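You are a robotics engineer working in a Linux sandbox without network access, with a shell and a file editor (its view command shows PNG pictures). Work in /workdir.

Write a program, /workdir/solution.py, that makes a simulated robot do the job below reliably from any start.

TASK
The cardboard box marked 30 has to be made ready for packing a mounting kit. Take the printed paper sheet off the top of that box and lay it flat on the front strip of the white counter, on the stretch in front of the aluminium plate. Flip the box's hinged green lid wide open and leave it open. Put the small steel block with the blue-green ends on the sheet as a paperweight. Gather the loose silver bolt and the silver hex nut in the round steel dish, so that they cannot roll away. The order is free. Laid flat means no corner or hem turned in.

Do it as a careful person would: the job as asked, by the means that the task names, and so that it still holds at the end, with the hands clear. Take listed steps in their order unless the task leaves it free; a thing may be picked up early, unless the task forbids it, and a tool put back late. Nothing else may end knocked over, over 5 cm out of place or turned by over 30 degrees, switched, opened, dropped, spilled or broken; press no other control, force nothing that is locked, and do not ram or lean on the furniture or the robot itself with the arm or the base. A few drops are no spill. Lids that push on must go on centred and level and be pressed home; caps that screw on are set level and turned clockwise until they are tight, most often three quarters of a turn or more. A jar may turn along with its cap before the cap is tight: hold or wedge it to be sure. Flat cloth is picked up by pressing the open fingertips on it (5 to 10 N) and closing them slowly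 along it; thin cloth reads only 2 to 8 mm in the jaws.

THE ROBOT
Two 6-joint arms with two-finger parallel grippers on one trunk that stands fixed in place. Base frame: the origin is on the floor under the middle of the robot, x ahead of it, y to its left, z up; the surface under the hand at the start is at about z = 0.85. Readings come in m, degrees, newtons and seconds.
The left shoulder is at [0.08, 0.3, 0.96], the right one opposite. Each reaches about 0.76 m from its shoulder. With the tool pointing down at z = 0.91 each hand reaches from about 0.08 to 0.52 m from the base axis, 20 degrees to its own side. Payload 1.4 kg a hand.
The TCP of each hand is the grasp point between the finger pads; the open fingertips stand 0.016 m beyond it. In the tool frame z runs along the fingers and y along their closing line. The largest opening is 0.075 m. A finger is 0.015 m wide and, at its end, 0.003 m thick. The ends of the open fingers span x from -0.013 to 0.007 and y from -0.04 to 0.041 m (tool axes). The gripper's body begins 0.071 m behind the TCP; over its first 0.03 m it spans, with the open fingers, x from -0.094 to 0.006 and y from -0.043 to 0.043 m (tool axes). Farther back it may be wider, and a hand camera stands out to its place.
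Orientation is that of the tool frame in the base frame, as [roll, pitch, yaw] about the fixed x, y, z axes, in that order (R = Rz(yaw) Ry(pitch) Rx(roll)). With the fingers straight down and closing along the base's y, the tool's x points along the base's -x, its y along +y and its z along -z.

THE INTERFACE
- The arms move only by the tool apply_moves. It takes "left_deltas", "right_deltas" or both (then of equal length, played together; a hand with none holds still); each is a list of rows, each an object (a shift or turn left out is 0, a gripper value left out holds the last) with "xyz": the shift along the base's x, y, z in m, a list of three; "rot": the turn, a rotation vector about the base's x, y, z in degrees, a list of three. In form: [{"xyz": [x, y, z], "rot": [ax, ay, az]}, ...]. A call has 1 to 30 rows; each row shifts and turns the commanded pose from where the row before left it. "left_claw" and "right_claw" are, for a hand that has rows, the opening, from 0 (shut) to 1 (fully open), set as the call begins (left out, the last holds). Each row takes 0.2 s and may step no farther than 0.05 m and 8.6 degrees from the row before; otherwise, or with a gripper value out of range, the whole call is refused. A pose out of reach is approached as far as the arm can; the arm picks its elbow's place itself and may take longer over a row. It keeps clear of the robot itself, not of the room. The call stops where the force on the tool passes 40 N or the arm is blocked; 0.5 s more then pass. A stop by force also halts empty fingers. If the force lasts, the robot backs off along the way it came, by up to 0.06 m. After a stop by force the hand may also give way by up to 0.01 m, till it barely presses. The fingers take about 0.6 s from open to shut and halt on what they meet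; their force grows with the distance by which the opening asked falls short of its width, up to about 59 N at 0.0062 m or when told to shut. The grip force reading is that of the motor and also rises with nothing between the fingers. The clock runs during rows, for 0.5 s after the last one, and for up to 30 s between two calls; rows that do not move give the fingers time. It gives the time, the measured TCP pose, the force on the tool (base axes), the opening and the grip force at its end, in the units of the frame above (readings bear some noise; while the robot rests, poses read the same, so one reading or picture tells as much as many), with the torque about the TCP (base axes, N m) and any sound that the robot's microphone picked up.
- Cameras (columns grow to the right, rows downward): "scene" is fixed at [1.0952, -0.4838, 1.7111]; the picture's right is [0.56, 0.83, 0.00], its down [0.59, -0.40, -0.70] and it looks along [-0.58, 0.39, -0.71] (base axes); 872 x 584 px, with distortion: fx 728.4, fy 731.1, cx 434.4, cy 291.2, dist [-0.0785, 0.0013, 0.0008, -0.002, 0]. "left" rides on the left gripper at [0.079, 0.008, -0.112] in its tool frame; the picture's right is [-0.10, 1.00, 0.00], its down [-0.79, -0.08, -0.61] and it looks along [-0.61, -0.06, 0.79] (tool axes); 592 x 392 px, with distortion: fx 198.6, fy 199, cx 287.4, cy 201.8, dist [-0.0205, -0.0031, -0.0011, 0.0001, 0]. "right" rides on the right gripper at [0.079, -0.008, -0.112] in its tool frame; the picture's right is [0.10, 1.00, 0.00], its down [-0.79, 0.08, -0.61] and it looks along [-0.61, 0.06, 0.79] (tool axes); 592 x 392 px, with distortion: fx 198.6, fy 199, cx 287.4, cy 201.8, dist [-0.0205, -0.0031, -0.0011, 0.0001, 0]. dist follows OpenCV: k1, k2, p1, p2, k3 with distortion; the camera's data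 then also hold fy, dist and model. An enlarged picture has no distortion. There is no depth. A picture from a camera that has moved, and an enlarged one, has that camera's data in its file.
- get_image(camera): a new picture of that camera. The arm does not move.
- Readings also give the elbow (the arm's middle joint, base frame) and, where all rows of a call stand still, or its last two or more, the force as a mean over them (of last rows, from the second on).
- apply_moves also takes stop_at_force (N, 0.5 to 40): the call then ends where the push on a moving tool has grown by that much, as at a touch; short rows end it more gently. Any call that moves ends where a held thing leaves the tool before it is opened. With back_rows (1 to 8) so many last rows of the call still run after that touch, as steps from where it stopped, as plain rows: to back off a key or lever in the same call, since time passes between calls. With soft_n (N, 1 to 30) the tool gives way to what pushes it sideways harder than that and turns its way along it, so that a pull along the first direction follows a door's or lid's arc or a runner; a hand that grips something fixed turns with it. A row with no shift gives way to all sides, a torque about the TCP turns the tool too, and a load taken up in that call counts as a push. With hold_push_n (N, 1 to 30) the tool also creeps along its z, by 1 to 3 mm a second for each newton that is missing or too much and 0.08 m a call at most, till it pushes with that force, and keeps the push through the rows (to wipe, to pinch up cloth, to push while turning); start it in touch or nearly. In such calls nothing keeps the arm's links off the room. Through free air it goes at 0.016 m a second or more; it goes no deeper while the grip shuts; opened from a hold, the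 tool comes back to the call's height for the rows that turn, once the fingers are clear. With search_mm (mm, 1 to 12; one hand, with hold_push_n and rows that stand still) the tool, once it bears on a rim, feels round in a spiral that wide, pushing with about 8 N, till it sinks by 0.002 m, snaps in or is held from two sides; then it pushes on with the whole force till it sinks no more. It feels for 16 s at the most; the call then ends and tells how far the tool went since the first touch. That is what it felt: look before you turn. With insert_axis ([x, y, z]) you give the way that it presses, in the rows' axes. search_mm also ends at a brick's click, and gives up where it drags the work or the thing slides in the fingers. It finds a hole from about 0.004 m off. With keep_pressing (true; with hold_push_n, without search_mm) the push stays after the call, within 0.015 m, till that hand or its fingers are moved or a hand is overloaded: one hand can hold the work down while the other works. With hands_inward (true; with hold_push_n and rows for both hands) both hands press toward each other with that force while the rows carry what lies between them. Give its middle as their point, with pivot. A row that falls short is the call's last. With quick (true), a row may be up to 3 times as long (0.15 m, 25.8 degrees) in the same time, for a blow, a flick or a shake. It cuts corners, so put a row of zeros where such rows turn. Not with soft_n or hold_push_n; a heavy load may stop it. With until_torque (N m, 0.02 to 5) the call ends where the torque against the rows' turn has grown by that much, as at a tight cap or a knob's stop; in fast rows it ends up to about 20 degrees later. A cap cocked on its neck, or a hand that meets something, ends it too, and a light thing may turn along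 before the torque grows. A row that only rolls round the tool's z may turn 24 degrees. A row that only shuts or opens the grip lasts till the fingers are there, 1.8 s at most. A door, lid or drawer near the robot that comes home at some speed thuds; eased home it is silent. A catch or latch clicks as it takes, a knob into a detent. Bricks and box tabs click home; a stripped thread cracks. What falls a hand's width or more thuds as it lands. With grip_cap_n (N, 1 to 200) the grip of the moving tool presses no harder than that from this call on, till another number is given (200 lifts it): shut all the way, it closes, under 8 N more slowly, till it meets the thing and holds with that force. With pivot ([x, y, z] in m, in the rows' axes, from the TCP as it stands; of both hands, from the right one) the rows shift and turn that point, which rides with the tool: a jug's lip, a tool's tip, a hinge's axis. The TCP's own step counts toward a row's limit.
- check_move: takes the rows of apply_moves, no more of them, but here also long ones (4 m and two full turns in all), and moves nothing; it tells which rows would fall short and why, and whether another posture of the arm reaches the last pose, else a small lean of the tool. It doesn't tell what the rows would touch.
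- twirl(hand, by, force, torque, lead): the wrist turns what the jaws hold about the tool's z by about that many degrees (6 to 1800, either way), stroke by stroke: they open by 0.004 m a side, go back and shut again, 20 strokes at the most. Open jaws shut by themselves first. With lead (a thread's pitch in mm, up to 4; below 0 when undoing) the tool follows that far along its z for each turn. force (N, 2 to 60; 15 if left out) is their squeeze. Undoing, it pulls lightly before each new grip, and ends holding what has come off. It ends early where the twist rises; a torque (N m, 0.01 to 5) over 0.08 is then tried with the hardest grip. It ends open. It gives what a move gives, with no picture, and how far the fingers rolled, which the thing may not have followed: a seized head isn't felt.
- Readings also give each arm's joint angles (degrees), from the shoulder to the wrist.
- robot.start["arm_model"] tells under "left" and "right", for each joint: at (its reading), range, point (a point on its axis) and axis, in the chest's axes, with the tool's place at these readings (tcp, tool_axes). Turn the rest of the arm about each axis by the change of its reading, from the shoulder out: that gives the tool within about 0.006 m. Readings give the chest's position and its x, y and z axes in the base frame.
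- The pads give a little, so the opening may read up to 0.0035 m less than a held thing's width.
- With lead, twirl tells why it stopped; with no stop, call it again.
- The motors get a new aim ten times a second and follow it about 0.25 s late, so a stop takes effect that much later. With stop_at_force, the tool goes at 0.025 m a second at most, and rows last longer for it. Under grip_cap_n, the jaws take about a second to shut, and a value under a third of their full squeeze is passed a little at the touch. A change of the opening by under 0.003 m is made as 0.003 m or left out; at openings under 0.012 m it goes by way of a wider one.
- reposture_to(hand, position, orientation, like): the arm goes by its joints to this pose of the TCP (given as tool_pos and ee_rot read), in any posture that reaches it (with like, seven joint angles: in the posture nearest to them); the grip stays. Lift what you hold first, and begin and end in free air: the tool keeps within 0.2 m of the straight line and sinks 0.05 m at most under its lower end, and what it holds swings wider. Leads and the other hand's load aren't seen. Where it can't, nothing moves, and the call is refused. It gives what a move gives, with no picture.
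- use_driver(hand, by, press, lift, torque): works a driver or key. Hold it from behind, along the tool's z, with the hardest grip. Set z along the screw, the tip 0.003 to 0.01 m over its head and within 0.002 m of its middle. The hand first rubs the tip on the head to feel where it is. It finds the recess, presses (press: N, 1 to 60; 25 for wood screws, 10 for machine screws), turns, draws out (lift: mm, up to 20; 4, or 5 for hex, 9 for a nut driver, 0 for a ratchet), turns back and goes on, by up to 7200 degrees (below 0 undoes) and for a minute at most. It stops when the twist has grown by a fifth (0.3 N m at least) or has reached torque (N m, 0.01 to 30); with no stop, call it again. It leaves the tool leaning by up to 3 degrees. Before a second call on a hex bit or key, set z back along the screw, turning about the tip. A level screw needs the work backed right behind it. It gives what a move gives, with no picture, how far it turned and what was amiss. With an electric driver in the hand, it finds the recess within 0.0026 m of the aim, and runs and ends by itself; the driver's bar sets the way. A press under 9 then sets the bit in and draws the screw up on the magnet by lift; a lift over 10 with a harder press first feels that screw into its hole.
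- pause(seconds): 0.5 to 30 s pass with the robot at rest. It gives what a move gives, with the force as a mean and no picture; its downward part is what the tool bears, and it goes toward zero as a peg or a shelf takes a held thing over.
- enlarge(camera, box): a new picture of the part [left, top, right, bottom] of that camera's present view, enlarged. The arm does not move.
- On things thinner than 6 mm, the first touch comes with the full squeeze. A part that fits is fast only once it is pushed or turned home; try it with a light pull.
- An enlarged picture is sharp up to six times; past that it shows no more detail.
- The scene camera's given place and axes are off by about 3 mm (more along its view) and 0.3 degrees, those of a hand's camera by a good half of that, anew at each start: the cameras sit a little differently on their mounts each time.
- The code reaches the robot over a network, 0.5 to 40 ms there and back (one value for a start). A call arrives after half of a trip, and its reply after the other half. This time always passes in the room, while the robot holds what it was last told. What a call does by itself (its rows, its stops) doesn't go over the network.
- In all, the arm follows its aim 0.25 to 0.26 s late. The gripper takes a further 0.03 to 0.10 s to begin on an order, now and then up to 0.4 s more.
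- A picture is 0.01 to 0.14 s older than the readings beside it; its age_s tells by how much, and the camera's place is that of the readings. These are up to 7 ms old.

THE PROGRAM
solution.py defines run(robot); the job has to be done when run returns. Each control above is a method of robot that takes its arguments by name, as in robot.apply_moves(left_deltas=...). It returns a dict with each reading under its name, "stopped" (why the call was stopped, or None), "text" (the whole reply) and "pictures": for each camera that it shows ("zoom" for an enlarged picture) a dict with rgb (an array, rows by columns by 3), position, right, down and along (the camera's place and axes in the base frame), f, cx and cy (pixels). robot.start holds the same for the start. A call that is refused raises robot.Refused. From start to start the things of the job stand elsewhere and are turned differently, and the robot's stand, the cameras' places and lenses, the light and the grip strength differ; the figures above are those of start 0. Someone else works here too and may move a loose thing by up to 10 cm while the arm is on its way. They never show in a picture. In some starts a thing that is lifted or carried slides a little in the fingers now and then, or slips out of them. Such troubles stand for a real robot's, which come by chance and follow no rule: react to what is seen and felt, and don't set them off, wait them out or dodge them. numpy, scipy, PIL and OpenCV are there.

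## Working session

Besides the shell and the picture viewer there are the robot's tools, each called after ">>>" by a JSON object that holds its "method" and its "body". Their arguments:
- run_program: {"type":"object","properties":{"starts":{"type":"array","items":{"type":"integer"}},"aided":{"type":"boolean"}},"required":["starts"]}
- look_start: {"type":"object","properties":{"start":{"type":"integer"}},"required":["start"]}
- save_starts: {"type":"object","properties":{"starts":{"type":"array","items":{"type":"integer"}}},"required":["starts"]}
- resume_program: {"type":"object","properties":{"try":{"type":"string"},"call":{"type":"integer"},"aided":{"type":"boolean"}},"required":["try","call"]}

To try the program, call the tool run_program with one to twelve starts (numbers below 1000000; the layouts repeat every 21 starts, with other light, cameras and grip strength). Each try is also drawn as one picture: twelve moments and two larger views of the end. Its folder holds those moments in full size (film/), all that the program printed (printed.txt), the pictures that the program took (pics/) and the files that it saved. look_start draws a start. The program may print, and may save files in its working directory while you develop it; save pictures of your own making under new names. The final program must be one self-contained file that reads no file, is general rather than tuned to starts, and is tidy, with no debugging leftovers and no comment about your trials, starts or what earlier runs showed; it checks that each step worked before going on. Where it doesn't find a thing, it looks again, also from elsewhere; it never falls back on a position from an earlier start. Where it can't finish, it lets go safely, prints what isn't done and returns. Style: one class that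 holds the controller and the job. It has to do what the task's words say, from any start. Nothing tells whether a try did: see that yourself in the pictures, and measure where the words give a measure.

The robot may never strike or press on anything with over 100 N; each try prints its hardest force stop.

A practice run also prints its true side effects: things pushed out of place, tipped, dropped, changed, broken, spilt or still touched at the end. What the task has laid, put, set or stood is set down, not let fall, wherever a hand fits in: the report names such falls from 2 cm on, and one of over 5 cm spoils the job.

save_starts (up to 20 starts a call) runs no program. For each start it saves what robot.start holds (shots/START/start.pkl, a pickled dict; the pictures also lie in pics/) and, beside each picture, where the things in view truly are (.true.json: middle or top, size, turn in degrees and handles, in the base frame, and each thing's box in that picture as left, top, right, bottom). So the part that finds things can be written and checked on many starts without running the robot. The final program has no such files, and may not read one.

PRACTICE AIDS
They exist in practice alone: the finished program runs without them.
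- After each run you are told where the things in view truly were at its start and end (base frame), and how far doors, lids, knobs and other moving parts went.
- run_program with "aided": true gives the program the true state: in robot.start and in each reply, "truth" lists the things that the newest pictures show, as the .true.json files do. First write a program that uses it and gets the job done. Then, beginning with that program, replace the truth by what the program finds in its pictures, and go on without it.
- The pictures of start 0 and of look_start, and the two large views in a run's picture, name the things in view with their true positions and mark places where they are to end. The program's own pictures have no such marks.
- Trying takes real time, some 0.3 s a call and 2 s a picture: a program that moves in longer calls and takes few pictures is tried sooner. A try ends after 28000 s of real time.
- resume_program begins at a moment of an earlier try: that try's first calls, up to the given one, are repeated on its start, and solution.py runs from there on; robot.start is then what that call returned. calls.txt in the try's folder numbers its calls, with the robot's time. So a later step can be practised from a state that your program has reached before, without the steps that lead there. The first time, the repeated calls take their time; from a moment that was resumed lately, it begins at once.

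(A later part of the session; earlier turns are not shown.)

```bash
cd /workdir; sed -n 1,420p job.py
```

```text
"""Make the box marked 30 ready for packing: bolt and nut into the dish, sheet onto the counter,
lid wide open, block onto the sheet.

Poses are 4 x 4 matrices in the base frame, in metres; angles are in degrees. A thing's own x axis
points away from the robot when it stands square to it.
"""
from contextlib import suppress
from functools import partial
from types import SimpleNamespace

import cv2
import numpy as np
from scipy import ndimage
from scipy.spatial.transform import Rotation

HANDS = ("left", "right")
SIDE = {"left": 1, "right": -1}
MOTORS, ELBOW = [0, 1, 3, 4, 5, 6], 2
TRIES = (4, 2, 0)

AHEAD, LEFT, UP = np.eye(3)
FULL = 0.075
TIP = np.array([0.0, 0.0, 0.016])
PINCH = np.array([0.0, 0.0, 0.012])

COUNTER = 0.85
DISH_FLOOR, RIM = 0.864, 0.892
BOX_TOP = 0.917
BOX_DEPTH = 0.111
SHEET_DEPTH, SHEET_WIDTH = 0.107, 0.165
OVERHANG, BITE = 0.036, 0.02
CLEAR = 0.038
# The part of the counter's front strip before the plate: least and greatest x and y, from the box's first place.
STRETCH = np.array([[-0.365, -0.215], [-0.115, 0.1]])
AJAR, WIDE_OPEN = 25, 153
AWKWARD = 75


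# ---------------------------------------------------------------------------------------- geometry

def turn(axis, degrees):
    """Rotation matrices about an axis."""
    cross, angles = np.cross(np.eye(3), axis), np.radians(degrees)[..., None, None]
    return np.eye(3) + np.sin(angles) * cross + (1 - np.cos(angles)) * (cross @ cross)


def attitude(yaw, pitch, roll=0.0, lean=0.0):
    """Tool axes: fingers pitched from straight down toward the bearing yaw, leant sideways, and rolled."""
    return turn(UP, yaw) @ turn(AHEAD, lean) @ turn(-LEFT, pitch) @ np.diag([-1, 1, -1]) @ turn(UP, roll)


def frame(place=(0, 0, 0), axes=np.eye(3), anchor=(0, 0, 0)):
    """Poses with these axes whose own point anchor lies at place."""
    origin = place - axes @ anchor
    pose = np.zeros(origin.shape[:-1] + (4, 4))
    pose[..., :3, :3], pose[..., :3, 3], pose[..., 3, 3] = axes, origin, 1
    return pose


def moved(pose, shift=(0, 0, 0), spin=np.eye(3)):
    """Poses shifted along the base's axes and turned on the spot."""
    return frame(pose[..., :3, 3] + shift, spin @ pose[..., :3, :3])


def outside(pose, points):
    """Points of a pose's own frame, in the base frame."""
    return np.asarray(points) @ pose[:3, :3].T + pose[:3, 3]


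def spread(poses, points):
    """The same points of many poses' own frames, in the base frame."""
    return points @ np.swapaxes(poses[..., :3, :3], -1, -2) + poses[..., None, :3, 3]


def inside(pose, points):
    """Points of the base frame, in a pose's own frame."""
    return (np.asarray(points) - pose[:3, 3]) @ pose[:3, :3]


def heading(pose):
    return np.degrees(np.arctan2(pose[1, 0], pose[0, 0]))


def wrap(angles, period):
    """Angles brought as near to zero as whole periods allow."""
    return (angles + period / 2) % period - period / 2


def apart(pose, other):
    """The level distance between two poses."""
    return np.linalg.norm(pose[:2, 3] - other[:2, 3])


def lattice(*ranges):
    """All combinations of the given values, one to a row."""
    return np.stack(np.meshgrid(*ranges, indexing="ij"), -1).reshape(-1, len(ranges)).astype(float)


def fingers(opening):
    """Points on the two fingers, in the tool frame."""
    across, through, back = lattice(np.linspace(0, 1, 4), [0, 1], [0, 0.1, 0.25, 0.5, 0.75, 1]).T
    finger = np.column_stack([0.005 - across * (0.011 + 0.083 * back ** 1.2),
                              opening / 2 + through * (0.003 + 0.02 * back), TIP[2] - 0.081 * back])
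    return finger, finger * [1, -1, 1]


def standing(places, axes, opening):
    """Tool poses that pinch at these places, with the lowest fingertip as high as they are."""
    lowest = ((np.vstack(fingers(opening)) - PINCH) @ axes[..., 2, :, None]).min(-2)
    return frame(places - lowest * UP, axes, PINCH)


CIRCLE = turn(UP, np.arange(0, 360, 15))[:, :, 0]
PALM = lattice(np.linspace(-0.094, 0.006, 5), np.linspace(-0.043, 0.043, 4), [-0.071, -0.1])
HAND_CAMERA = np.vstack([lattice([0.096], [-0.03, 0.03], [-0.099]), lattice([0.06, 0.11], [-0.03, 0.03], [-0.12])])
WRIST = np.vstack([0.042 * CIRCLE[::3] + [-0.044, 0, z] for z in (-0.14, -0.19)])
LINE_OF_SIGHT = np.linspace([0.079, 0, -0.112], PINCH, 10)


# ---------------------------------------------------------------------------- what things look like

def artwork(width, height, bars, discs=()):
    """Log brightness of a printed face, a pixel to the millimetre, from bars and discs of some darkness."""
    ink = np.zeros((4 * height, 4 * width), np.float32)
    for left, top, right, bottom, darkness in bars:
        ink[round(4 * top):round(4 * bottom), round(4 * left):round(4 * right)] = darkness
    for column, row, radius, darkness in discs:
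        cv2.circle(ink, (round(4 * column), round(4 * row)), round(4 * radius), darkness, -1)
    return np.log(1 - cv2.resize(ink, (width, height), interpolation=cv2.INTER_AREA))


SHEET_PRINT = artwork(165, 107, [
    (8.5, 8, 35.5, 13.5, .36), (38.5, 8, 52.5, 13.5, .36), (55.5, 8, 80.5, 13.5, .36), (83, 8, 106.5, 13.5, .36),
    (121.5, 9, 156.5, 13, .2), (8.5, 19.75, 157, 20.5, .7), (8.5, 91.5, 121, 95, .15),
    (13.25, 38.25, 77, 49.25, .7), (23.25, 49, 67.25, 67.75, .7), (13.75, 38.75, 76.5, 48.75, .08),
    (23.75, 48, 66.75, 67.25, .08), (34.25, 49.75, 56.25, 67.75, .7), (34.75, 50.25, 55.75, 68, 0),
    (37, 52.5, 53.5, 76, .65), (12, 75.75, 78, 76.5, .7), (11, 76.5, 77, 80, .1),
    (110, 28.5, 140, 32.5, .3), (110, 34, 143.5, 38, .3), (110, 46.5, 147, 50.5, .3),
    (110, 52.5, 144.5, 56.5, .3), (110, 65, 149, 69, .3), (110, 71, 155, 75, .3)],
    [(102.5, 33.2, 4.5, .55), (102.5, 51.5, 4.5, .55), (102.5, 69.7, 4.5, .55)])
FRONT_PRINT = artwork(168, 61, [
    (0, 0, 45.5, 61, .6), (45.5, 0, 47.5, 61, .2), (13.5, 9, 33.5, 16, .45), (9, 27, 37.5, 44.5, .15),
    (9, 30.5, 18, 41, .45), (22, 27, 24, 44.5, .6), (28, 30.5, 34, 41, .6), (56, 12.5, 93, 20.5, .27),
    (97, 12.5, 132, 20.5, .27), (55.5, 26.5, 132.5, 31, .12), (56, 45.5, 104.5, 51.5, .15),
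    (121, 38, 161.5, 56.5, -.08), (123.5, 39, 157.5, 52, .25), (125, 52, 156, 55, .15)])
LID_PRINT = artwork(180, 123, [(6, 6, 174, 117, .6), (45, 68, 135, 78, .35), (49, 88.5, 131, 93.5, .45)],
                    [(90, 38.5, 17, .15), (90, 38.5, 15.75, .6), (85.5, 38.5, 5, .25), (94.5, 38.5, 5, .25)])
BOX_FRONT = frame([-BOX_DEPTH / 2, 0, -0.0305], turn(LEFT, -90))

BARE, TEAL, PLAIN = 1, 2, 3
RING = np.roll(CIRCLE, 1, axis=1)
# The height of a part's middle; its convex pieces, of bare steel, blue-green, or so plain that they may look like the
# ground; the yaws in which it looks different; the score at which a find is sure; the width at which it is gripped,
# and the opening of the fingers round it.
PARTS = {
    "nut": SimpleNamespace(
        middle=0.004, pieces=[(BARE, np.vstack([0.0086 * CIRCLE + z * UP for z in (-0.004, 0.004)]))],
        yaws=[0], sure=0.56, width=0.017, opening=0.045),
    "bolt": SimpleNamespace(
        middle=0.007, pieces=[(BARE, np.vstack([0.005 * RING + [x, 0, 0.06 * x] for x in (-0.029, 0.022)])),
                              (BARE, np.vstack([0.009 * RING + [x, 0, 0.06 * x] for x in (0.022, 0.0285)])),
                              (PLAIN, 0.0095 * RING + [0.029, 0, 0.0017])],
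        yaws=range(0, 360, 5), sure=0.54, width=0.010, opening=0.04),
    "block": SimpleNamespace(
        middle=0.010, pieces=[(BARE, lattice([-0.0165, 0.0165], [-0.0235, 0.0235], [-0.002, 0.009])),
                              (TEAL, lattice([-0.0235, -0.0165], [-0.016, 0.016], [-0.009, 0.007])),
                              (TEAL, lattice([0.0165, 0.0235], [-0.016, 0.016], [-0.009, 0.007]))],
        yaws=range(0, 180, 4), sure=0.46, width=0.047, opening=FULL),
}
# Half the length, half the width and the height of what the hands have to keep clear of.
BULK = {"nut": (0.009, 0.009, 0.008), "bolt": (0.029, 0.008, 0.017), "block": (0.025, 0.024, 0.019),
        "box": (BOX_DEPTH / 2, 0.084, BOX_TOP - COUNTER)}
SHEET_CORNERS = lattice([-SHEET_DEPTH / 2, SHEET_DEPTH / 2], [-SHEET_WIDTH / 2, SHEET_WIDTH / 2], [0])
OUTLINES = {"box": lattice([-BOX_DEPTH / 2, BOX_DEPTH / 2], [-0.084, 0.084], [COUNTER - BOX_TOP, 0.002]),
            "dish": np.vstack([0.074 * CIRCLE, 0.066 * CIRCLE + (COUNTER - RIM) * UP])}


# ------------------------------------------------------------------------------------------- vision

def ranked(finds):
    """Pairs of a score and a pose, best first."""
    return sorted(finds, key=lambda each: -each[0])


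def lens(picture):
    """The 3 x 4 projection of a picture."""
    inner = [[picture["f"], 0, picture["cx"]], [0, picture["f"], picture["cy"]], [0, 0, 1]]
    axes = np.array([picture["right"], picture["down"], picture["along"]])
    return inner @ np.column_stack([axes, -axes @ picture["position"]])


def project(projection, points):
    spots = np.asarray(points) @ projection[:, :3].T + projection[:, 3]
    return spots[..., :2] / np.maximum(spots[..., 2:], 1e-3)


def develop(rgb, projection, hidden):
    """A view: brightness, sharp edges and tint of a picture, each blank where it is hidden."""
    rgb = rgb.astype(np.float32) + 10
    grey = np.log(rgb.mean(2))
    bright = grey >= np.percentile(grey, 70)
    relief = np.exp((grey - np.median(grey[bright])) / 2)
    relief = cv2.GaussianBlur(relief, (0, 0), 0.8) - cv2.GaussianBlur(relief, (0, 0), 4)
    steps = [250 * cv2.Sobel(relief, -1, *order) for order in ((1, 0), (0, 1))]
    floor = max(13, 4 * np.median(np.hypot(*steps)[bright]))
    edges = np.float32(cv2.Canny(*np.int16(steps), floor, 2 * floor, L2gradient=True) > 0)
    edges = np.minimum(1, 2.5 * cv2.GaussianBlur(edges, (0, 0), 0.7))
    tint = np.log(cv2.GaussianBlur(rgb, (0, 0), 1) / np.median(rgb[bright], 0))
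    grey[hidden] = edges[hidden] = tint[hidden] = np.nan
    return SimpleNamespace(grey=grey, edges=edges, tint=tint, projection=projection,
                           eye=-np.linalg.solve(projection[:, :3], projection[:, 3]))


def rectify(image, view, pose, shape, grain):
    """The x-y plane of a pose as a picture with x up and y to the left; NaN where it is not seen."""
    rows, columns = shape
    grid = grain * np.array([[0, -1, (rows - 1) / 2], [-1, 0, (columns - 1) / 2], [0, 0, 0], [0, 0, 1 / grain]])
    return cv2.warpPerspective(image, view.projection @ pose @ grid, (columns, rows),
                               flags=cv2.INTER_LINEAR | cv2.WARP_INVERSE_MAP, borderValue=[np.nan] * 3)


def peak(scores, pose, grain):
    """The highest score in a rectified map round a pose, and the pose at which it lies."""
    offset = (np.array(scores.shape) - 1) / 2 - np.unravel_index(scores.argmax(), scores.shape)
    return scores.max(), pose @ frame([*(grain * offset), 0])


def slopes(image, blur, cap=0.25):
    """Smoothed gradients, capped so that no single strong edge rules."""
    steps = np.dstack([cv2.Sobel(image, -1, *order, ksize=1) for order in ((1, 0), (0, 1))])
    steps = cv2.GaussianBlur(np.nan_to_num(steps, copy=False), (0, 0), blur)
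    return steps / np.sqrt(np.square(steps).sum(2, keepdims=True) + np.float32(cap / blur) ** 2)


def fit(view, art, placed, doubt, rounds, seed=0):
    """The score and parameters at which a print, in the pose placed(parameters), best matches a view."""
    random, doubt = np.random.default_rng(seed), np.array(doubt, float)
    mean, scatter = 0 * doubt, np.diag(doubt ** 2)

    def likeness(parameters):
        seen = slopes(rectify(view.grey, view, placed(parameters), art.shape, 0.001), blur)
        return np.vdot(seen, model) / np.sqrt(np.vdot(seen, seen) * np.vdot(model, model) + 1e-6)

    for blur in np.geomspace(5, 1.2, rounds):
        model = slopes(art, blur)
        tries = random.multivariate_normal(mean, scatter, 20 * len(doubt))
        scores = [likeness(each) - 0.002 * np.sum((each / doubt) ** 2) for each in tries]
        best = tries[np.argsort(scores)[-len(tries) // 6:]]
        scatter = 0.3 * scatter + 0.7 * (best - mean).T @ (best - mean) / len(best)
        mean = best.mean(0)
    return likeness(mean), mean


def spot_print(view, art, planes, radii, sway):
    """Score and pose of a print within radii of the origin of one of some planes, or by about a share sway off it."""
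    model = slopes(cv2.resize(art, None, fx=0.5, fy=0.5, interpolation=cv2.INTER_AREA), 1.5)
    shape, found = model.shape[:2] + 2 * np.int32(np.divide(radii, 0.002)), []
    for plane in planes:
        seen = slopes(rectify(view.grey, view, plane, shape, 0.002), 1.5) + np.float32(0.03)
        found.append(peak(cv2.matchTemplate(seen, model, cv2.TM_CCORR_NORMED), plane, 0.002))
    rough = ranked(found)[0][1]
    directions = np.column_stack([rough[:3, :2], rough[:3, 3] - view.eye])

    def placed(change):
        return moved(rough, directions @ change[:3], turn(UP, change[3]))

    score, change = fit(view, art, placed, [0.002, 0.002, sway, 2], 10)
    return score, placed(change)


def spot_top(view, art, centre, radius, sway):
    """Score and pose of a print that lies level near a centre."""
    score, pose = spot_print(view, art, frame(centre, turn(UP, np.arange(0, 360, 6))), radius, sway)
    return score, moved(pose, (centre[2] - pose[2, 3]) * UP)


def spot_front(view, centre, radius, sway):
    """Score and pose of the box near a centre, by the print on its front."""
    depths, yaws = lattice(np.arange(-radius, radius + 0.005, 0.01), range(-24, 25, 6)).T
    fronts = frame(centre + np.outer(depths, AHEAD), turn(UP, yaws)) @ BOX_FRONT
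    score, front = spot_print(view, FRONT_PRINT, fronts, (0.024, radius), sway)
    box = front @ np.linalg.inv(BOX_FRONT)
    return score, moved(box, (BOX_TOP - box[2, 3]) * UP)


def spot_rim(view, centre, radius, scales):
    """Score and pose of the dish's round rim near a centre; its size in the picture tells how far away it is."""
    level, span = frame([*centre[:2], RIM]), 2 * int(radius / 0.0015) + 121
    steps = slopes(rectify(view.grey, view, level, (span, span), 0.0015), 0.7, 0.06) @ [1, 1j]
    seen = np.float32(np.dstack([(steps ** 2).real, (steps ** 2).imag]))
    offsets, found = np.add.outer(1j * np.arange(-60, 61), np.arange(-60, 61)), []
    for scale in scales:
        ring = np.exp(2j * np.angle(offsets) - (np.abs(offsets) - 49 * scale) ** 2 / 2)
        model = np.float32(np.dstack([ring.real, ring.imag]) / np.abs(ring).sum())
        score, pose = peak(cv2.matchTemplate(seen, model, cv2.TM_CCORR), level, 0.0015)
        found.append((score, frame(view.eye + (pose[:3, 3] - view.eye) / scale)))
    return ranked(found)[0]


def twist_of(kind, angle):
    """How much of an angle by which a part is turned matters to the fingers."""
    return 0 if kind == "nut" else wrap(angle, 90 if kind == "block" else 360)


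def spot_part(view, kind, centre, radius, scales, expected=None):
    """Scores and poses, best first, of what has a part's shape and colours and lies on plain ground near a centre.

    With an expected heading, only finds that are turned much like that count, and their plain pieces need not show.
    """
    part, grain = PARTS[kind], 0.001 if radius < 0.1 else 0.0015
    yaws = [yaw for yaw in part.yaws if expected is None or abs(twist_of(kind, yaw - expected)) < 28]
    level = frame(centre + part.middle * UP)
    size = 2 * int((1.5 * BULK[kind][0] + 0.014) / grain) + 1
    span = 2 * int(radius / grain) + size
    edges = np.nan_to_num(rectify(view.edges, view, level, (2 * span, 2 * span), grain / 2)) > 0.4
    edges = cv2.morphologyEx(np.uint8(edges), cv2.MORPH_CLOSE, np.ones((round(0.007 / grain) | 1,) * 2))
    gaps = ndimage.label(1 - edges)[0]
    solid = edges | (np.bincount(gaps.ravel())[gaps] * (grain / 2) ** 2 < 4 * BULK[kind][0] * BULK[kind][1])
    tint = np.nan_to_num(rectify(view.tint, view, level, (span, span), grain))
    seen = np.dstack([cv2.resize(np.float32(solid), (span, span), interpolation=cv2.INTER_AREA),
                      np.clip((tint[..., 1:].min(2) - tint[..., 0] - 0.25) / 0.2, 0, 1)])

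    eye, tried, maps = view.eye - level[:3, 3], lattice(yaws, scales), []
    for yaw, scale in tried:
        pieces = [(look, scale * piece @ turn(UP, yaw).T - eye) for look, piece in part.pieces]
        drawn = np.zeros((size, size), np.uint8)
        for look, rays in sorted(pieces, key=lambda each: -np.linalg.norm(each[1].mean(0)[:2])):
            pixels = size // 2 - (eye - rays * eye[2] / rays[:, 2:])[:, 1::-1] / grain
            cv2.fillConvexPoly(drawn, cv2.convexHull(np.int32(8 * pixels + 0.5)), look, shift=3)
        away = grain * cv2.distanceTransform(np.uint8(drawn == 0), cv2.DIST_L2, 3)
        shown = drawn > 0 if expected is None else np.isin(drawn, (BARE, TEAL))
        whole, bare, teal, border = (area / max(area.sum(), 1) for area in (
            shown, drawn == BARE, drawn == TEAL, (away > grain) & (away < 0.008)))
        outline = 0.4 * whole - 0.35 * border if kind == "block" else whole - 1.5 * border
        model = np.dstack([outline, 0.7 * teal - 0.1 * bare - 2 * border])
        maps.append(cv2.matchTemplate(seen, np.float32(model), cv2.TM_CCORR))
    scores, choices = np.max(maps, 0), np.argmax(maps, 0)
    peaks = np.argwhere((scores == ndimage.maximum_filter(scores, size // 2)) & (scores > 0.2))
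    places = centre + grain * (len(scores) // 2 - peaks) @ [AHEAD, LEFT]
    return ranked(zip(scores[tuple(peaks.T)], frame(places, turn(UP, tried[choices[tuple(peaks.T)], 0]))))


def hinged(box, angle):
    """The lid's pose at an angle: origin on the hinge, free edge along -x, outer side along z."""
    return box @ frame([BOX_DEPTH / 2, 0, 0], turn(LEFT, angle))


def lid_angle(view, box):
    """How far the lid stands open, by where its green outside, its brown inside and its white flap show."""
    red, green, blue = np.moveaxis(view.tint, 2, 0)
    looks = (green - red > 0.2) & (green - blue > -0.03), red - blue > 0.1, (green > -0.4) & (np.abs(red - blue) < 0.1)
    votes = [np.where(np.isnan(red), 0, 2 * each - 1) for each in looks]

    def support(angle):
        lid, drawn = hinged(box, angle), np.zeros(red.shape, np.uint8)
        eye, flap = inside(lid, view.eye), min(0.02, BOX_DEPTH * np.radians(angle))
        for corners, colour in ((lattice([-BOX_DEPTH, 0], [-0.08, 0.08], [0]), 1 if eye[2] > 0 else 2),
                                (lattice([-BOX_DEPTH], [-0.08, 0.08], [-flap, 0]), 3 if eye[0] < -BOX_DEPTH else 2)):
            cv2.fillConvexPoly(drawn, cv2.convexHull(np.int32(project(view.projection, outside(lid, corners)))), colour)
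        return sum(each[drawn == colour].sum() for colour, each in enumerate(votes, 1))

    return max(range(0, 166, 3), key=support)


# ------------------------------------------------------------------------------------------ the job

class Job:
    """The controller and the job. A step that goes wrong raises RuntimeError and is begun afresh."""

    def __init__(self, robot):
        self.robot = robot
        self.now = dict(robot.start)
        self.error = {hand: np.eye(4) for hand in HANDS}
        self.aim = {hand: self.pose(hand) for hand in HANDS}
        self.opening = dict.fromkeys(HANDS, FULL)
        self.mount = {hand: lens(robot.start["pictures"][hand]) @ self.pose(hand) for hand in HANDS}
        self.busy = set(HANDS)
        self.held = {}
        self.things = {}
        self.blanks = {kind: [] for kind in PARTS}
        self.lost = set()
        self.lid = self.catches = self.acts = self.skew = 0
        self.bend = 55
        self.random = np.random.default_rng(0)
        self.bench = None

    # --- arms

    def reading(self, hand):
        axes = Rotation.from_euler("xyz", self.now[hand + "_ee_rot"], degrees=True).as_matrix()
        return frame(np.array(self.now[hand + "_tool_pos"]), axes)

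    def pose(self, hand):
        """Where the tool is: its reading, corrected by what has been seen and felt."""
        return moved(self.reading(hand), self.error[hand][:3, 3], self.error[hand][:3, :3])

    def correct(self, hand, shift, spin=np.eye(3)):
        self.error[hand] = moved(self.error[hand], shift, spin)
        self.aim[hand] = moved(self.aim[hand], shift, spin)

    def forward(self, hand, joints):
        """Tool poses and Jacobians for rows of joint angles."""
        model, chest = self.robot.start["arm_model"][hand], np.array(self.now["chest position"])
        spin, shift, points, axes = np.tile(np.eye(3), (len(joints), 1, 1)), 0, [], []
        for angles, motor in zip(joints.T, MOTORS):
            point, axis = model["point"][motor] + chest, np.array(model["axis"][motor])
            points.append(spin @ point + shift)
            axes.append(spin @ axis)
            spin = spin @ turn(axis, angles - model["at"][motor])
            shift = points[-1] - spin @ point
        place, points, axes = spin @ (model["tcp"] + chest) + shift, np.stack(points, 1), np.stack(axes, 1)
        jacobian = np.concatenate([np.cross(axes, place[:, None] - points), 0.2 * axes], 2).transpose(0, 2, 1)
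        return frame(place, spin @ Rotation.from_matrix(np.transpose(model["tool_axes"])).as_matrix()), jacobian

    def inverse(self, hand, poses):
        """Joint angles for rows of tool poses, and which of them are within easy reach."""
        limits = np.array(self.robot.start["arm_model"][hand]["range"])[MOTORS].T
        low, high = limits + [[5, 5, 30, 5, 10, 5], [-5, -5, -15, -5, -10, -5]]
        joints = np.tile([0.0, 30.0, 90.0, 20.0, 90.0, 0.0], (len(poses), 1))
        for _ in range(20):
```

```bash
cd /workdir; sed -n 420,800p job.py
```

```text
        for _ in range(20):
            reached, jacobian = self.forward(hand, joints)
            twist = Rotation.from_matrix(poses[:, :3, :3] @ reached[:, :3, :3].transpose(0, 2, 1)).as_rotvec()
            error = np.hstack([(poses - reached)[:, :3, 3], 0.2 * twist])
            flipped = jacobian.transpose(0, 2, 1)
            damped = jacobian @ flipped + 1e-4 * np.eye(6)
            step = np.degrees(flipped @ np.linalg.solve(damped, error[..., None]))[..., 0]
            joints = np.clip(joints + step / np.maximum(1, np.abs(step).max(1, keepdims=True) / 25), low, high)
        return joints, np.linalg.norm(error, axis=1) < 1e-3

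    def follow(self, hand, poses, step=0.02, opening=None):
        """Lead the commanded pose through poses, at most step to a row."""
        rows, last = [], self.aim[hand]
        for pose in poses:
            shift = (pose - last)[:3, 3]
            twist = Rotation.from_matrix(pose[:3, :3] @ last[:3, :3].T).as_rotvec(degrees=True)
            count = int(np.ceil(max(np.linalg.norm(shift) / step, np.linalg.norm(twist) / min(8, 400 * step), 1e-6)))
            twist = twist @ self.error[hand][:3, :3]
            rows += [{"xyz": (shift / count).tolist(), "rot": (twist / count).tolist()}] * count
            last = pose
        self.opening[hand] = self.opening[hand] if opening is None else opening
        self.busy.add(hand)
        for first in range(0, len(rows), 30):
            reply = self.robot.apply_moves(**{hand + "_deltas": rows[first:first + 30],
                                              hand + "_claw": self.opening[hand] / FULL})
            self.now.update(reply)
            if reply["stopped"] or "out of reach" in reply["text"]:
                self.aim[hand] = self.pose(hand)
                raise RuntimeError(f"the {hand} hand was stopped ({reply['stopped'] or 'out of reach'})")
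        self.aim[hand] = last

    def nudge(self, hand, shift, step=0.01):
        self.follow(hand, [moved(self.aim[hand], shift)], step)

    def grip(self, hand, opening):
        """Set the fingers and return the width at which they come to rest."""
        self.follow(hand, [self.aim[hand]] * 4, opening=opening)
        return self.now[hand + "_opening"]

    def release(self, hand):
        """Open the fingers a little; by steps round the block, which may jump if it is let go all at once."""
        width, kind = self.now[hand + "_opening"], self.held.pop(hand)
        for change in (-0.0025, 0.0006, 0.004, 0.012) if kind == "block" else (0.012,):
            self.grip(hand, np.clip(width + change, 0, FULL))

    def track(self, hand, poses, step=0.01):
        """Go through poses one at a time, and make up for the sag and friction of the joints as they show."""
        lead = np.zeros(3)
        for pose in poses:
            self.follow(hand, [moved(pose, lead)], step)
            lead = np.clip(lead + 0.8 * (pose - self.pose(hand))[:3, 3], -0.018, 0.018)

    def touch(self, hand, depth, slant=0 * UP):
        """Lower the hand, with some slant, until it sinks no more; by depth at the most."""
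        heights = [self.pose(hand)[2, 3]]
        while len(heights) < 4 or heights[-3] - heights[-1] > 0.0018:
            if heights[0] - heights[-1] > depth:
                raise RuntimeError(f"the {hand} hand felt nothing under it")
            self.nudge(hand, 0.004 * (slant - UP))
            heights.append(self.pose(hand)[2, 3])

    def relax(self, hand, rise=0.0):
        """Take the pressure off the hand without sliding it."""
        self.nudge(hand, (self.pose(hand) - self.aim[hand])[:3, 3] + rise * UP, 0.008)

    # --- keeping clear of things

    def relief(self, points, skip):
        """The height of what stands on the counter at these points, with sloping skirts for safety."""
        shapes = []
        for kind, pose in self.things.items():
            x, y, _ = np.moveaxis(np.abs(inside(pose, points)), -1, 0)
            if kind == "dish":
                shapes.append((np.abs(np.hypot(x, y) - 0.067) - 0.008, RIM - COUNTER))
            elif kind in BULK and kind not in skip:
                top = BOX_TOP if kind == "box" else pose[2, 3] + BULK[kind][2]
                shapes.append((np.maximum(x - BULK[kind][0], y - BULK[kind][1]), top - COUNTER))
        if self.bench is not None and "box" not in skip:
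            # The plate and the laptops begin abreast of the box's front; the tool rack stands to its right.
            x, y, _ = np.moveaxis(inside(self.bench, points), -1, 0)
            shapes += [(-0.06 - x, 0.015), (np.maximum(-0.02 - x, y + 0.125), 0.25)]
        return np.max([0 * points[..., 0]] + [height * np.clip(1 - away / 0.012, 0, 1) for away, height in shapes], 0)

    def room(self, poses, opening, skip=(), load=0.0):
        """How far the hand and its load, of that radius, or else its line of sight, clear all but the bare counter."""
        body = np.vstack([PALM, HAND_CAMERA, WRIST, *fingers(opening)])
        reach = (poses @ [*TIP, 1])[..., None, :3] + load * CIRCLE if load else spread(poses, LINE_OF_SIGHT)
        points = np.concatenate([spread(poses, body), reach], -2)
        ground = self.relief(points, skip)
        bare = (ground == 0) & (np.arange(ground.shape[-1]) >= len(PALM) + len(HAND_CAMERA) + len(WRIST))
        return np.where(bare, 1, points[..., 2] - COUNTER - ground).min(-1)

    def rate(self, hand, ways, opening, skip=(), load=0.0):
        """A cost for each of some options; ways holds a row of poses for every stage that they pass."""
        ways = np.array(ways)
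        joints, reachable = self.inverse(hand, ways.reshape(-1, 4, 4))
        reachable = reachable.reshape(ways.shape[:2]).all(0)
        stretch = np.maximum(0, self.bend - joints[:, ELBOW].reshape(ways.shape[:2]).min(0))
        costs = np.where(reachable, 1.2 * stretch, np.inf)
        room = self.room(ways[:, reachable], opening, skip, load).min(0)
        costs[reachable] += np.where(room < -0.07, np.inf, 2000 * np.maximum(0, 0.018 - room))
        return costs

    def travel(self, hand, goal, opening=None):
        """Go to a pose by the joints, rising over whatever is in the way as far as the arm reaches."""
        start, end = self.inverse(hand, np.array([self.aim[hand], goal]))[0]
        shares = np.linspace(0, 1, int(np.abs(end - start).max() / 3) + 2)[:, None]
        path = self.forward(hand, start + shares * (end - start))[0]
        held = [self.held[hand]] if hand in self.held else []
        load = BULK[held[0]][0] if held else 0
        lifts = np.clip(CLEAR - self.room(path, self.opening[hand], held, load), 0, 0.1)
        path = moved(path, np.outer(ndimage.maximum_filter1d(lifts, 5), UP))
        self.follow(hand, [*self.forward(hand, self.inverse(hand, path)[0])[0], goal], 0.04, opening)

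    def withdraw(self):
        """Take the hands straight back from the gear, then out of the way and out of the picture."""
        for hand in sorted(self.busy):
            depth = 0 if self.bench is None else max(0, inside(self.bench, self.aim[hand][:3, 3])[0] + 0.1)
            for shift in (0.03 * UP, 0.03 * UP - depth * AHEAD):
                with suppress(RuntimeError):
                    self.nudge(hand, shift, 0.025)
            self.travel(hand, frame([0.27, 0.36 * SIDE[hand], 1.03], attitude(16 * SIDE[hand], 25)))
            self.error[hand] = np.eye(4)
            self.aim[hand] = self.pose(hand)
            self.busy.remove(hand)

    def let_go(self):
        """Set whatever is still held down on the counter, and open the fingers."""
        for hand, kind in list(self.held.items()):
            if kind in PARTS and self.now[hand + "_opening"] > 0.003:
                with suppress(RuntimeError):
                    self.carry(hand, self.free_places(kind, np.maximum(self.aim[hand][:2, 3], [0.4, -1])), 0.03)
                with suppress(RuntimeError):
                    self.touch(hand, 0.2)
                    self.relax(hand)
            self.lost.add(kind)
            self.release(hand)

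    # --- looking

    def look(self, camera, point, radius, screens=()):
        """A view of what lies within radius of a point; blank behind the camera's own hand and these convex screens."""
        wide = self.robot.start["pictures"][camera]
        size = np.array(wide["rgb"].shape[1::-1])
        projection = self.mount[camera] @ np.linalg.inv(self.pose(camera)) if camera in HANDS else lens(wide)
        share = np.clip(2 * radius * wide["f"] / max(projection[2] @ [*point, 1], 0.01) / size[1], 1 / 6, 1)
        corner = np.clip(project(projection, point) - share * size / 2, 0, (1 - share) * size)
        box = [int(value) for value in (*corner, *(corner + share * size))]
        picture = self.robot.enlarge(camera=camera, box=box)["pictures"]["zoom"]
        projection, hidden = lens(picture), np.zeros(picture["rgb"].shape[:2], np.uint8)
        if camera in HANDS:
            projection = projection @ self.reading(camera) @ np.linalg.inv(self.pose(camera))
            body = [*fingers(self.now[camera + "_opening"]), PALM]
            screens = [*screens, *(outside(self.pose(camera), piece) for piece in body)]
        for screen in screens:
            padded = (screen[:, None] + 0.003 * lattice(*[(-1, 1)] * 3)).reshape(-1, 3)
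            if (padded @ projection[2, :3] + projection[2, 3]).min() > 0.005:
                cv2.fillConvexPoly(hidden, cv2.convexHull(np.int32(project(projection, padded))), 1)
        return develop(picture["rgb"], projection, hidden > 0)

    def glimpse(self, camera, kind, centre, radius, expected=None):
        """Scores and poses, best first, of what looks like a thing within radius of a centre."""
        centre = np.array([*centre[:2], {"dish": RIM, "box": BOX_TOP}.get(kind, centre[2])])
        if kind in PARTS:
            screens = [outside(self.things[other], outline) for other, outline in OUTLINES.items()
                       if camera == "scene" and other in self.things and (centre[2] < DISH_FLOOR or other != "dish")]
            view = self.look(camera, centre + 0.007 * UP, radius + 0.025, screens)
            scales = [0.86, 0.93, 1, 1.08, 1.16] if camera in HANDS else [1]
            return spot_part(view, kind, centre, radius, scales, expected)
        view, sway = self.look(camera, centre, radius + 0.08), 0.04 if camera in HANDS else 1e-4
        if kind == "dish":
            return [spot_rim(view, centre, radius, np.arange(0.84, 1.17, 0.02) if camera in HANDS else [1])]
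        if kind == "sheet":
            levels = COUNTER + 0.001, BOX_TOP + 0.001
            return ranked(spot_top(view, SHEET_PRINT, [*centre[:2], z], radius, sway) for z in levels)
        if camera in HANDS:
            return [spot_front(view, centre, radius, sway)]
        return ranked(spot_top(view, art, centre, radius, sway) for art in (SHEET_PRINT, LID_PRINT))

    def sight(self, camera, kind, radius, least=0.45):
        """Look for a thing within radius of its last place; note where it is and tell whether it was seen."""
        known = self.things[kind]
        if kind in PARTS and camera in HANDS:
            finds = [(score - 3 * apart(pose, known), pose)
                     for score, pose in self.glimpse(camera, kind, known[:3, 3], radius, heading(known))]
        else:
            # The block and the rack may hide so much of the sheet's print that its place has to speak for it.
            finds = [(score + 0.15 * (kind == "sheet" and np.linalg.norm((pose - known)[:3, 3]) < 0.03), pose)
                     for score, pose in self.glimpse(camera, kind, known[:3, 3], radius)]
        score, self.things[kind] = ranked([(least, known), *finds])[0]
        for part in filter(self.in_dish, PARTS if kind == "dish" else ()):
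            self.things[part] = moved(self.things[part], (self.things[kind] - known)[:3, 3] * [1, 1, 0])
        return score > least

    def lookouts(self, kind):
        """Cameras, places and radii to search with; a hand is taken to its lookout before it is named."""
        middle = np.array([*(self.bench[:2, 3] if self.bench is not None else (0.65, 0)), COUNTER])
        middle -= {"box": 0, "sheet": 0.13}.get(kind, 0.17) * AHEAD
        for lanes in [[0.08, -0.26, 0.38]] if kind in PARTS else ([0], [-0.28], [0.28], [-0.56], [0.56]):
            yield "scene", [middle + y * LEFT for y in lanes], 0.19
        if kind == "sheet":
            self.travel(self.box_hand(), self.over_box(), FULL)
            yield self.box_hand(), [self.things["box"][:3, 3]], 0.06
        centres = [middle + y * LEFT for y in (-0.1, -0.3, -0.5, 0.1, 0.3, 0.5)]
        if kind in self.lost and kind in PARTS and "dish" in self.things:
            centres.insert(0, np.array([*self.things["dish"][:2, 3], DISH_FLOOR]))
        for centre in centres:
            hand = "left" if centre[1] > 0 else "right"
            if self.busy - {hand}:
                self.withdraw()
            self.travel(hand, frame([min(centre[0], 0.5), centre[1], 0.98], attitude(self.bearing(hand, centre), 30)))
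            yield hand, [centre], 0.05 if centre[2] > COUNTER else 0.13

    def misses(self, kind, pose):
        """How often a hand has gone for a part at this pose in vain."""
        return sum(apart(pose, spot) < 0.02 for spot in self.blanks[kind])

    def credible(self, kind, finds):
        """Finds, best first, with less trust in those on other parts, among the gear or where a hand found nothing."""
        def doubt(pose):
            if kind not in PARTS:
                return 0
            taken = any(np.all(np.abs(inside(self.things[other], pose[:3, 3])) < np.add(BULK[other], 0.005))
                        for other in PARTS if other != kind and other in self.things)
            on_strip = -0.34 < inside(self.bench, pose[:3, 3])[0] < -0.075
            return 0.3 * taken + 0.15 * (not on_strip) + 0.1 * self.misses(kind, pose)

        return ranked((score - doubt(pose), pose) for score, pose in finds)

    def find(self, kind):
        """Look for a thing where it was last seen, then all along the counter, then from above it."""
        radius, sure = (0.03, PARTS[kind].sure) if kind in PARTS else (0.11, 0.52)
        if kind in self.things and self.sight("scene", kind, radius, sure):
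            return self.things[kind]
        self.things.pop(kind, None)
        finds = [(0, None)]
        for camera, centres, radius in self.lookouts(kind):
            rough = [each for centre in centres for each in self.glimpse(camera, kind, centre, radius)]
            rough = self.credible(kind, rough)
            close = [each for score, pose in rough[:3] if score > max(0.2, rough[0][0] - 0.2)
                     for each in self.glimpse(camera, kind, pose[:3, 3], 0.015)[:1]]
            finds = ranked(finds + self.credible(kind, close))
            if finds[0][0] > sure:
                break
        self.withdraw()
        if finds[0][0] < sure - 0.07:
            raise RuntimeError(f"the {kind} is nowhere to be seen")
        self.things[kind] = finds[0][1]
        return self.things[kind]

    def align(self, hand):
        """Match a hand's view to the print on the box's front: correct the box's place, the hand's height and tilt."""
        pose, front = self.pose(hand), self.things["box"] @ BOX_FRONT
        view = self.look(hand, outside(self.things["box"], [-0.05, 0.015 * SIDE[hand], -0.02]), 0.11)

        def changes(parameters):
            x, y, yaw, z, roll, pitch = parameters
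            return moved(front, [x, y, 0], turn(UP, yaw)), z * UP, turn(AHEAD, roll) @ turn(LEFT, pitch)

        def placed(parameters):
            face, *error = changes(parameters)
            return pose @ np.linalg.inv(moved(pose, *error)) @ face

        for seed in range(4):
            score, parameters = fit(view, FRONT_PRINT, placed, [0.012, 0.012, 3, 0.008, 2, 2], 24, seed)
            if score > 0.45 - 0.03 * seed:
                break
        else:
            self.sight(hand, "box", 0.11, 0.52)
            raise RuntimeError("the box is not where it was")
        face, *error = changes(parameters)
        self.correct(hand, *error)
        for kind in ["box", "sheet"] if self.sheet_on_box() else ["box"]:
            self.things[kind] = face @ np.linalg.inv(front) @ self.things[kind]

    # --- picking and placing

    def bearing(self, hand, places):
        """The direction in which places lie from a shoulder."""
        offset = places - np.add(self.robot.start["arm_model"][hand]["point"][0], self.now["chest position"])
        return np.degrees(np.arctan2(offset[..., 1], offset[..., 0]))

    def plan_drops(self, hand, kind, grasps, goals, tilts=(0,)):
        """For each grasp, the cost and pose of the best way to set the part down; goals: x, y, z, cost."""
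        index, goal, twist, tilt = lattice(range(len(grasps)), range(len(goals)), (0, -25, 25), tilts).astype(int).T
        places = goals[goal, :3]
        swing = (turn(UP, self.bearing(hand, places) + twist) @ turn(-LEFT, tilt)
                 @ turn(UP, -self.bearing(hand, grasps[index, :3, 3])))
        drops = standing(places, swing @ grasps[index, :3, :3], PARTS[kind].width)
        costs = self.rate(hand, [drops, moved(drops, 0.07 * UP)], PARTS[kind].width + 0.012, [kind], BULK[kind][0])
        costs = (costs + goals[goal, 3] + 0.1 * np.abs(twist) + 4 * tilt).reshape(len(grasps), -1)
        return costs.min(1), drops.reshape(len(grasps), -1, 4, 4)[range(len(grasps)), costs.argmin(1)]

    def plan_grasp(self, kind, goals):
        """The cost, the hand and the pose with which a part is best picked up and taken to one of the goals."""
        thing, opening = self.things[kind], PARTS[kind].opening
        yaws = {"nut": range(0, 360, 15), "bolt": np.add.outer((0, 180), range(-24, 25, 12)).ravel(),
                "block": range(0, 360, 90)}[kind]
        yaw, pitch, lean = lattice(yaws, range(0, 45, 5), range(-30, 31, 10) if kind == "bolt" else [0]).T
        grasps = standing(thing[:3, 3], attitude(heading(thing) + yaw, pitch, 0, lean), opening)
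        askew = np.abs(wrap(yaw, 180)) * {"nut": 0, "bolt": 0.7, "block": 0.2}[kind]
        plans = []
        for hand in HANDS:
            costs = self.rate(hand, [grasps, moved(grasps, 0.07 * UP), moved(grasps, 0.015 * AHEAD)], opening, [kind])
            costs += (1.3 if kind == "nut" else 1) * pitch + 1.2 * np.abs(lean) + askew
            # A part that has got away once is taken in some other way.
            costs += 20 * (kind in self.lost) * self.random.random(len(costs))
            costs += 0.05 * np.abs(wrap(heading(thing) + yaw - self.bearing(hand, thing[:3, 3]), 360))
            options = [index for index in np.argsort(costs)[:40] if costs[index] < np.inf]
            if options:
                costs = costs[options] + self.plan_drops(hand, kind, grasps[options], goals)[0]
                plans.append((costs.min(), hand, grasps[options[costs.argmin()]]))
        return min(plans, default=(np.inf, None, None), key=lambda plan: plan[0])

    def straddle(self, hand, kind, grasp):
        """Bring the open fingers down round a part, steering by the hand's camera."""
        part, planned = PARTS[kind], self.things[kind]
        clear, leeway = (0.02 + BULK[kind][2]) * UP, min(0.04 + 0.015 * self.misses(kind, planned), 0.07)

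        def aim_again():
            """The grasp as it has last been seen, and what the hand misses it by, along and across the fingers."""
            twist = twist_of(kind, heading(self.things[kind]) - heading(planned))
            if abs(twist) > 20 or apart(planned, self.things[kind]) > leeway + 0.01:
                self.blanks[kind].append(planned)
                raise RuntimeError(f"the {kind} has been moved")
            axes = turn(UP, twist) @ grasp[:3, :3]
            # A leaning hand takes the part nearer to its lower finger, so that the upper one comes down behind it.
            goal = standing(self.things[kind][:3, 3] + axes[2, 1] * axes[:, 1] * [0.009, 0.009, 0], axes, part.opening)
            # An arm that is nearly straight feels forces that are not there.
            if self.bend < 75 and self.inverse(hand, moved(goal, clear)[None])[0][0, ELBOW] < 36:
                self.bend += 10
                raise RuntimeError(f"the {kind} lies too far out for this grasp")
            return goal, np.abs((goal - self.pose(hand))[:3, 3] @ turn(UP, heading(goal)))[:2]

        self.travel(hand, moved(grasp, 0.07 * UP), part.opening)
        goal, lead = grasp, 0
        for _ in range(3):
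            self.follow(hand, [moved(goal, clear)], 0.012)
            if not self.sight(hand, kind, leeway, 0.37):
                self.blanks[kind].append(self.things.pop(kind))
                raise RuntimeError(f"the {kind} is not where it was")
            goal, miss = aim_again()
            if np.all(miss < [0.018, 0.012]):
                break
        for _ in range(5):
            self.follow(hand, [moved(goal, lead + clear), moved(goal, lead + 0.008 * UP)], 0.012)
            self.touch(hand, 0.045)
            self.correct(hand, (goal - self.pose(hand))[2, 3] * UP)
            self.sight(hand, kind, 0.03, 0.53)
            goal, miss = aim_again()
            if np.all(miss < [0.004 if kind == "nut" else 0.009, 0.006]):
                return
            lead = (self.aim[hand] - self.pose(hand))[:3, 3] * [1, 1, 0]
            self.follow(hand, [moved(self.pose(hand), clear + 0.008 * UP)], 0.012)
        raise RuntimeError(f"the fingers do not come down round the {kind}")

    def pick(self, kind, goals):
        """Pick a part up so that it can be taken to one of the goals; return the hand that holds it."""
        cost, hand, grasp = self.plan_grasp(kind, goals)
        if cost > AWKWARD:
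            handy = self.free_places(kind, [0.4, np.clip(goals[0, 1], -0.08, 0.08)])
            if self.plan_grasp(kind, handy)[0] < cost - 30:
                self.relocate(kind, handy)
                self.find(kind)
                cost, hand, grasp = self.plan_grasp(kind, goals)
        if cost == np.inf:
            raise RuntimeError(f"no hand can take the {kind} to its place")
        part = PARTS[kind]
        self.straddle(hand, kind, grasp)
        sink = (part.opening - part.width) / 2 * abs(grasp[2, 1]) + 0.003 * (kind != "block")
        self.follow(hand, [moved(self.aim[hand], -sink * UP)] * 4, opening=part.width + 0.01)
        if kind == "block":
            self.track(hand, moved(self.pose(hand), np.outer([0.005, 0.005, 0.006], UP)))
        else:
            # Leaning fingers leave the counter as they close, and the hand needs time to sink after them.
            self.grip(hand, part.width + 0.003)
        self.held[hand] = kind
        self.skew = heading(self.things[kind]) - heading(self.pose(hand))
        self.grip(hand, 0)
        self.nudge(hand, 0.04 * UP)
        self.check_hold(hand)
```

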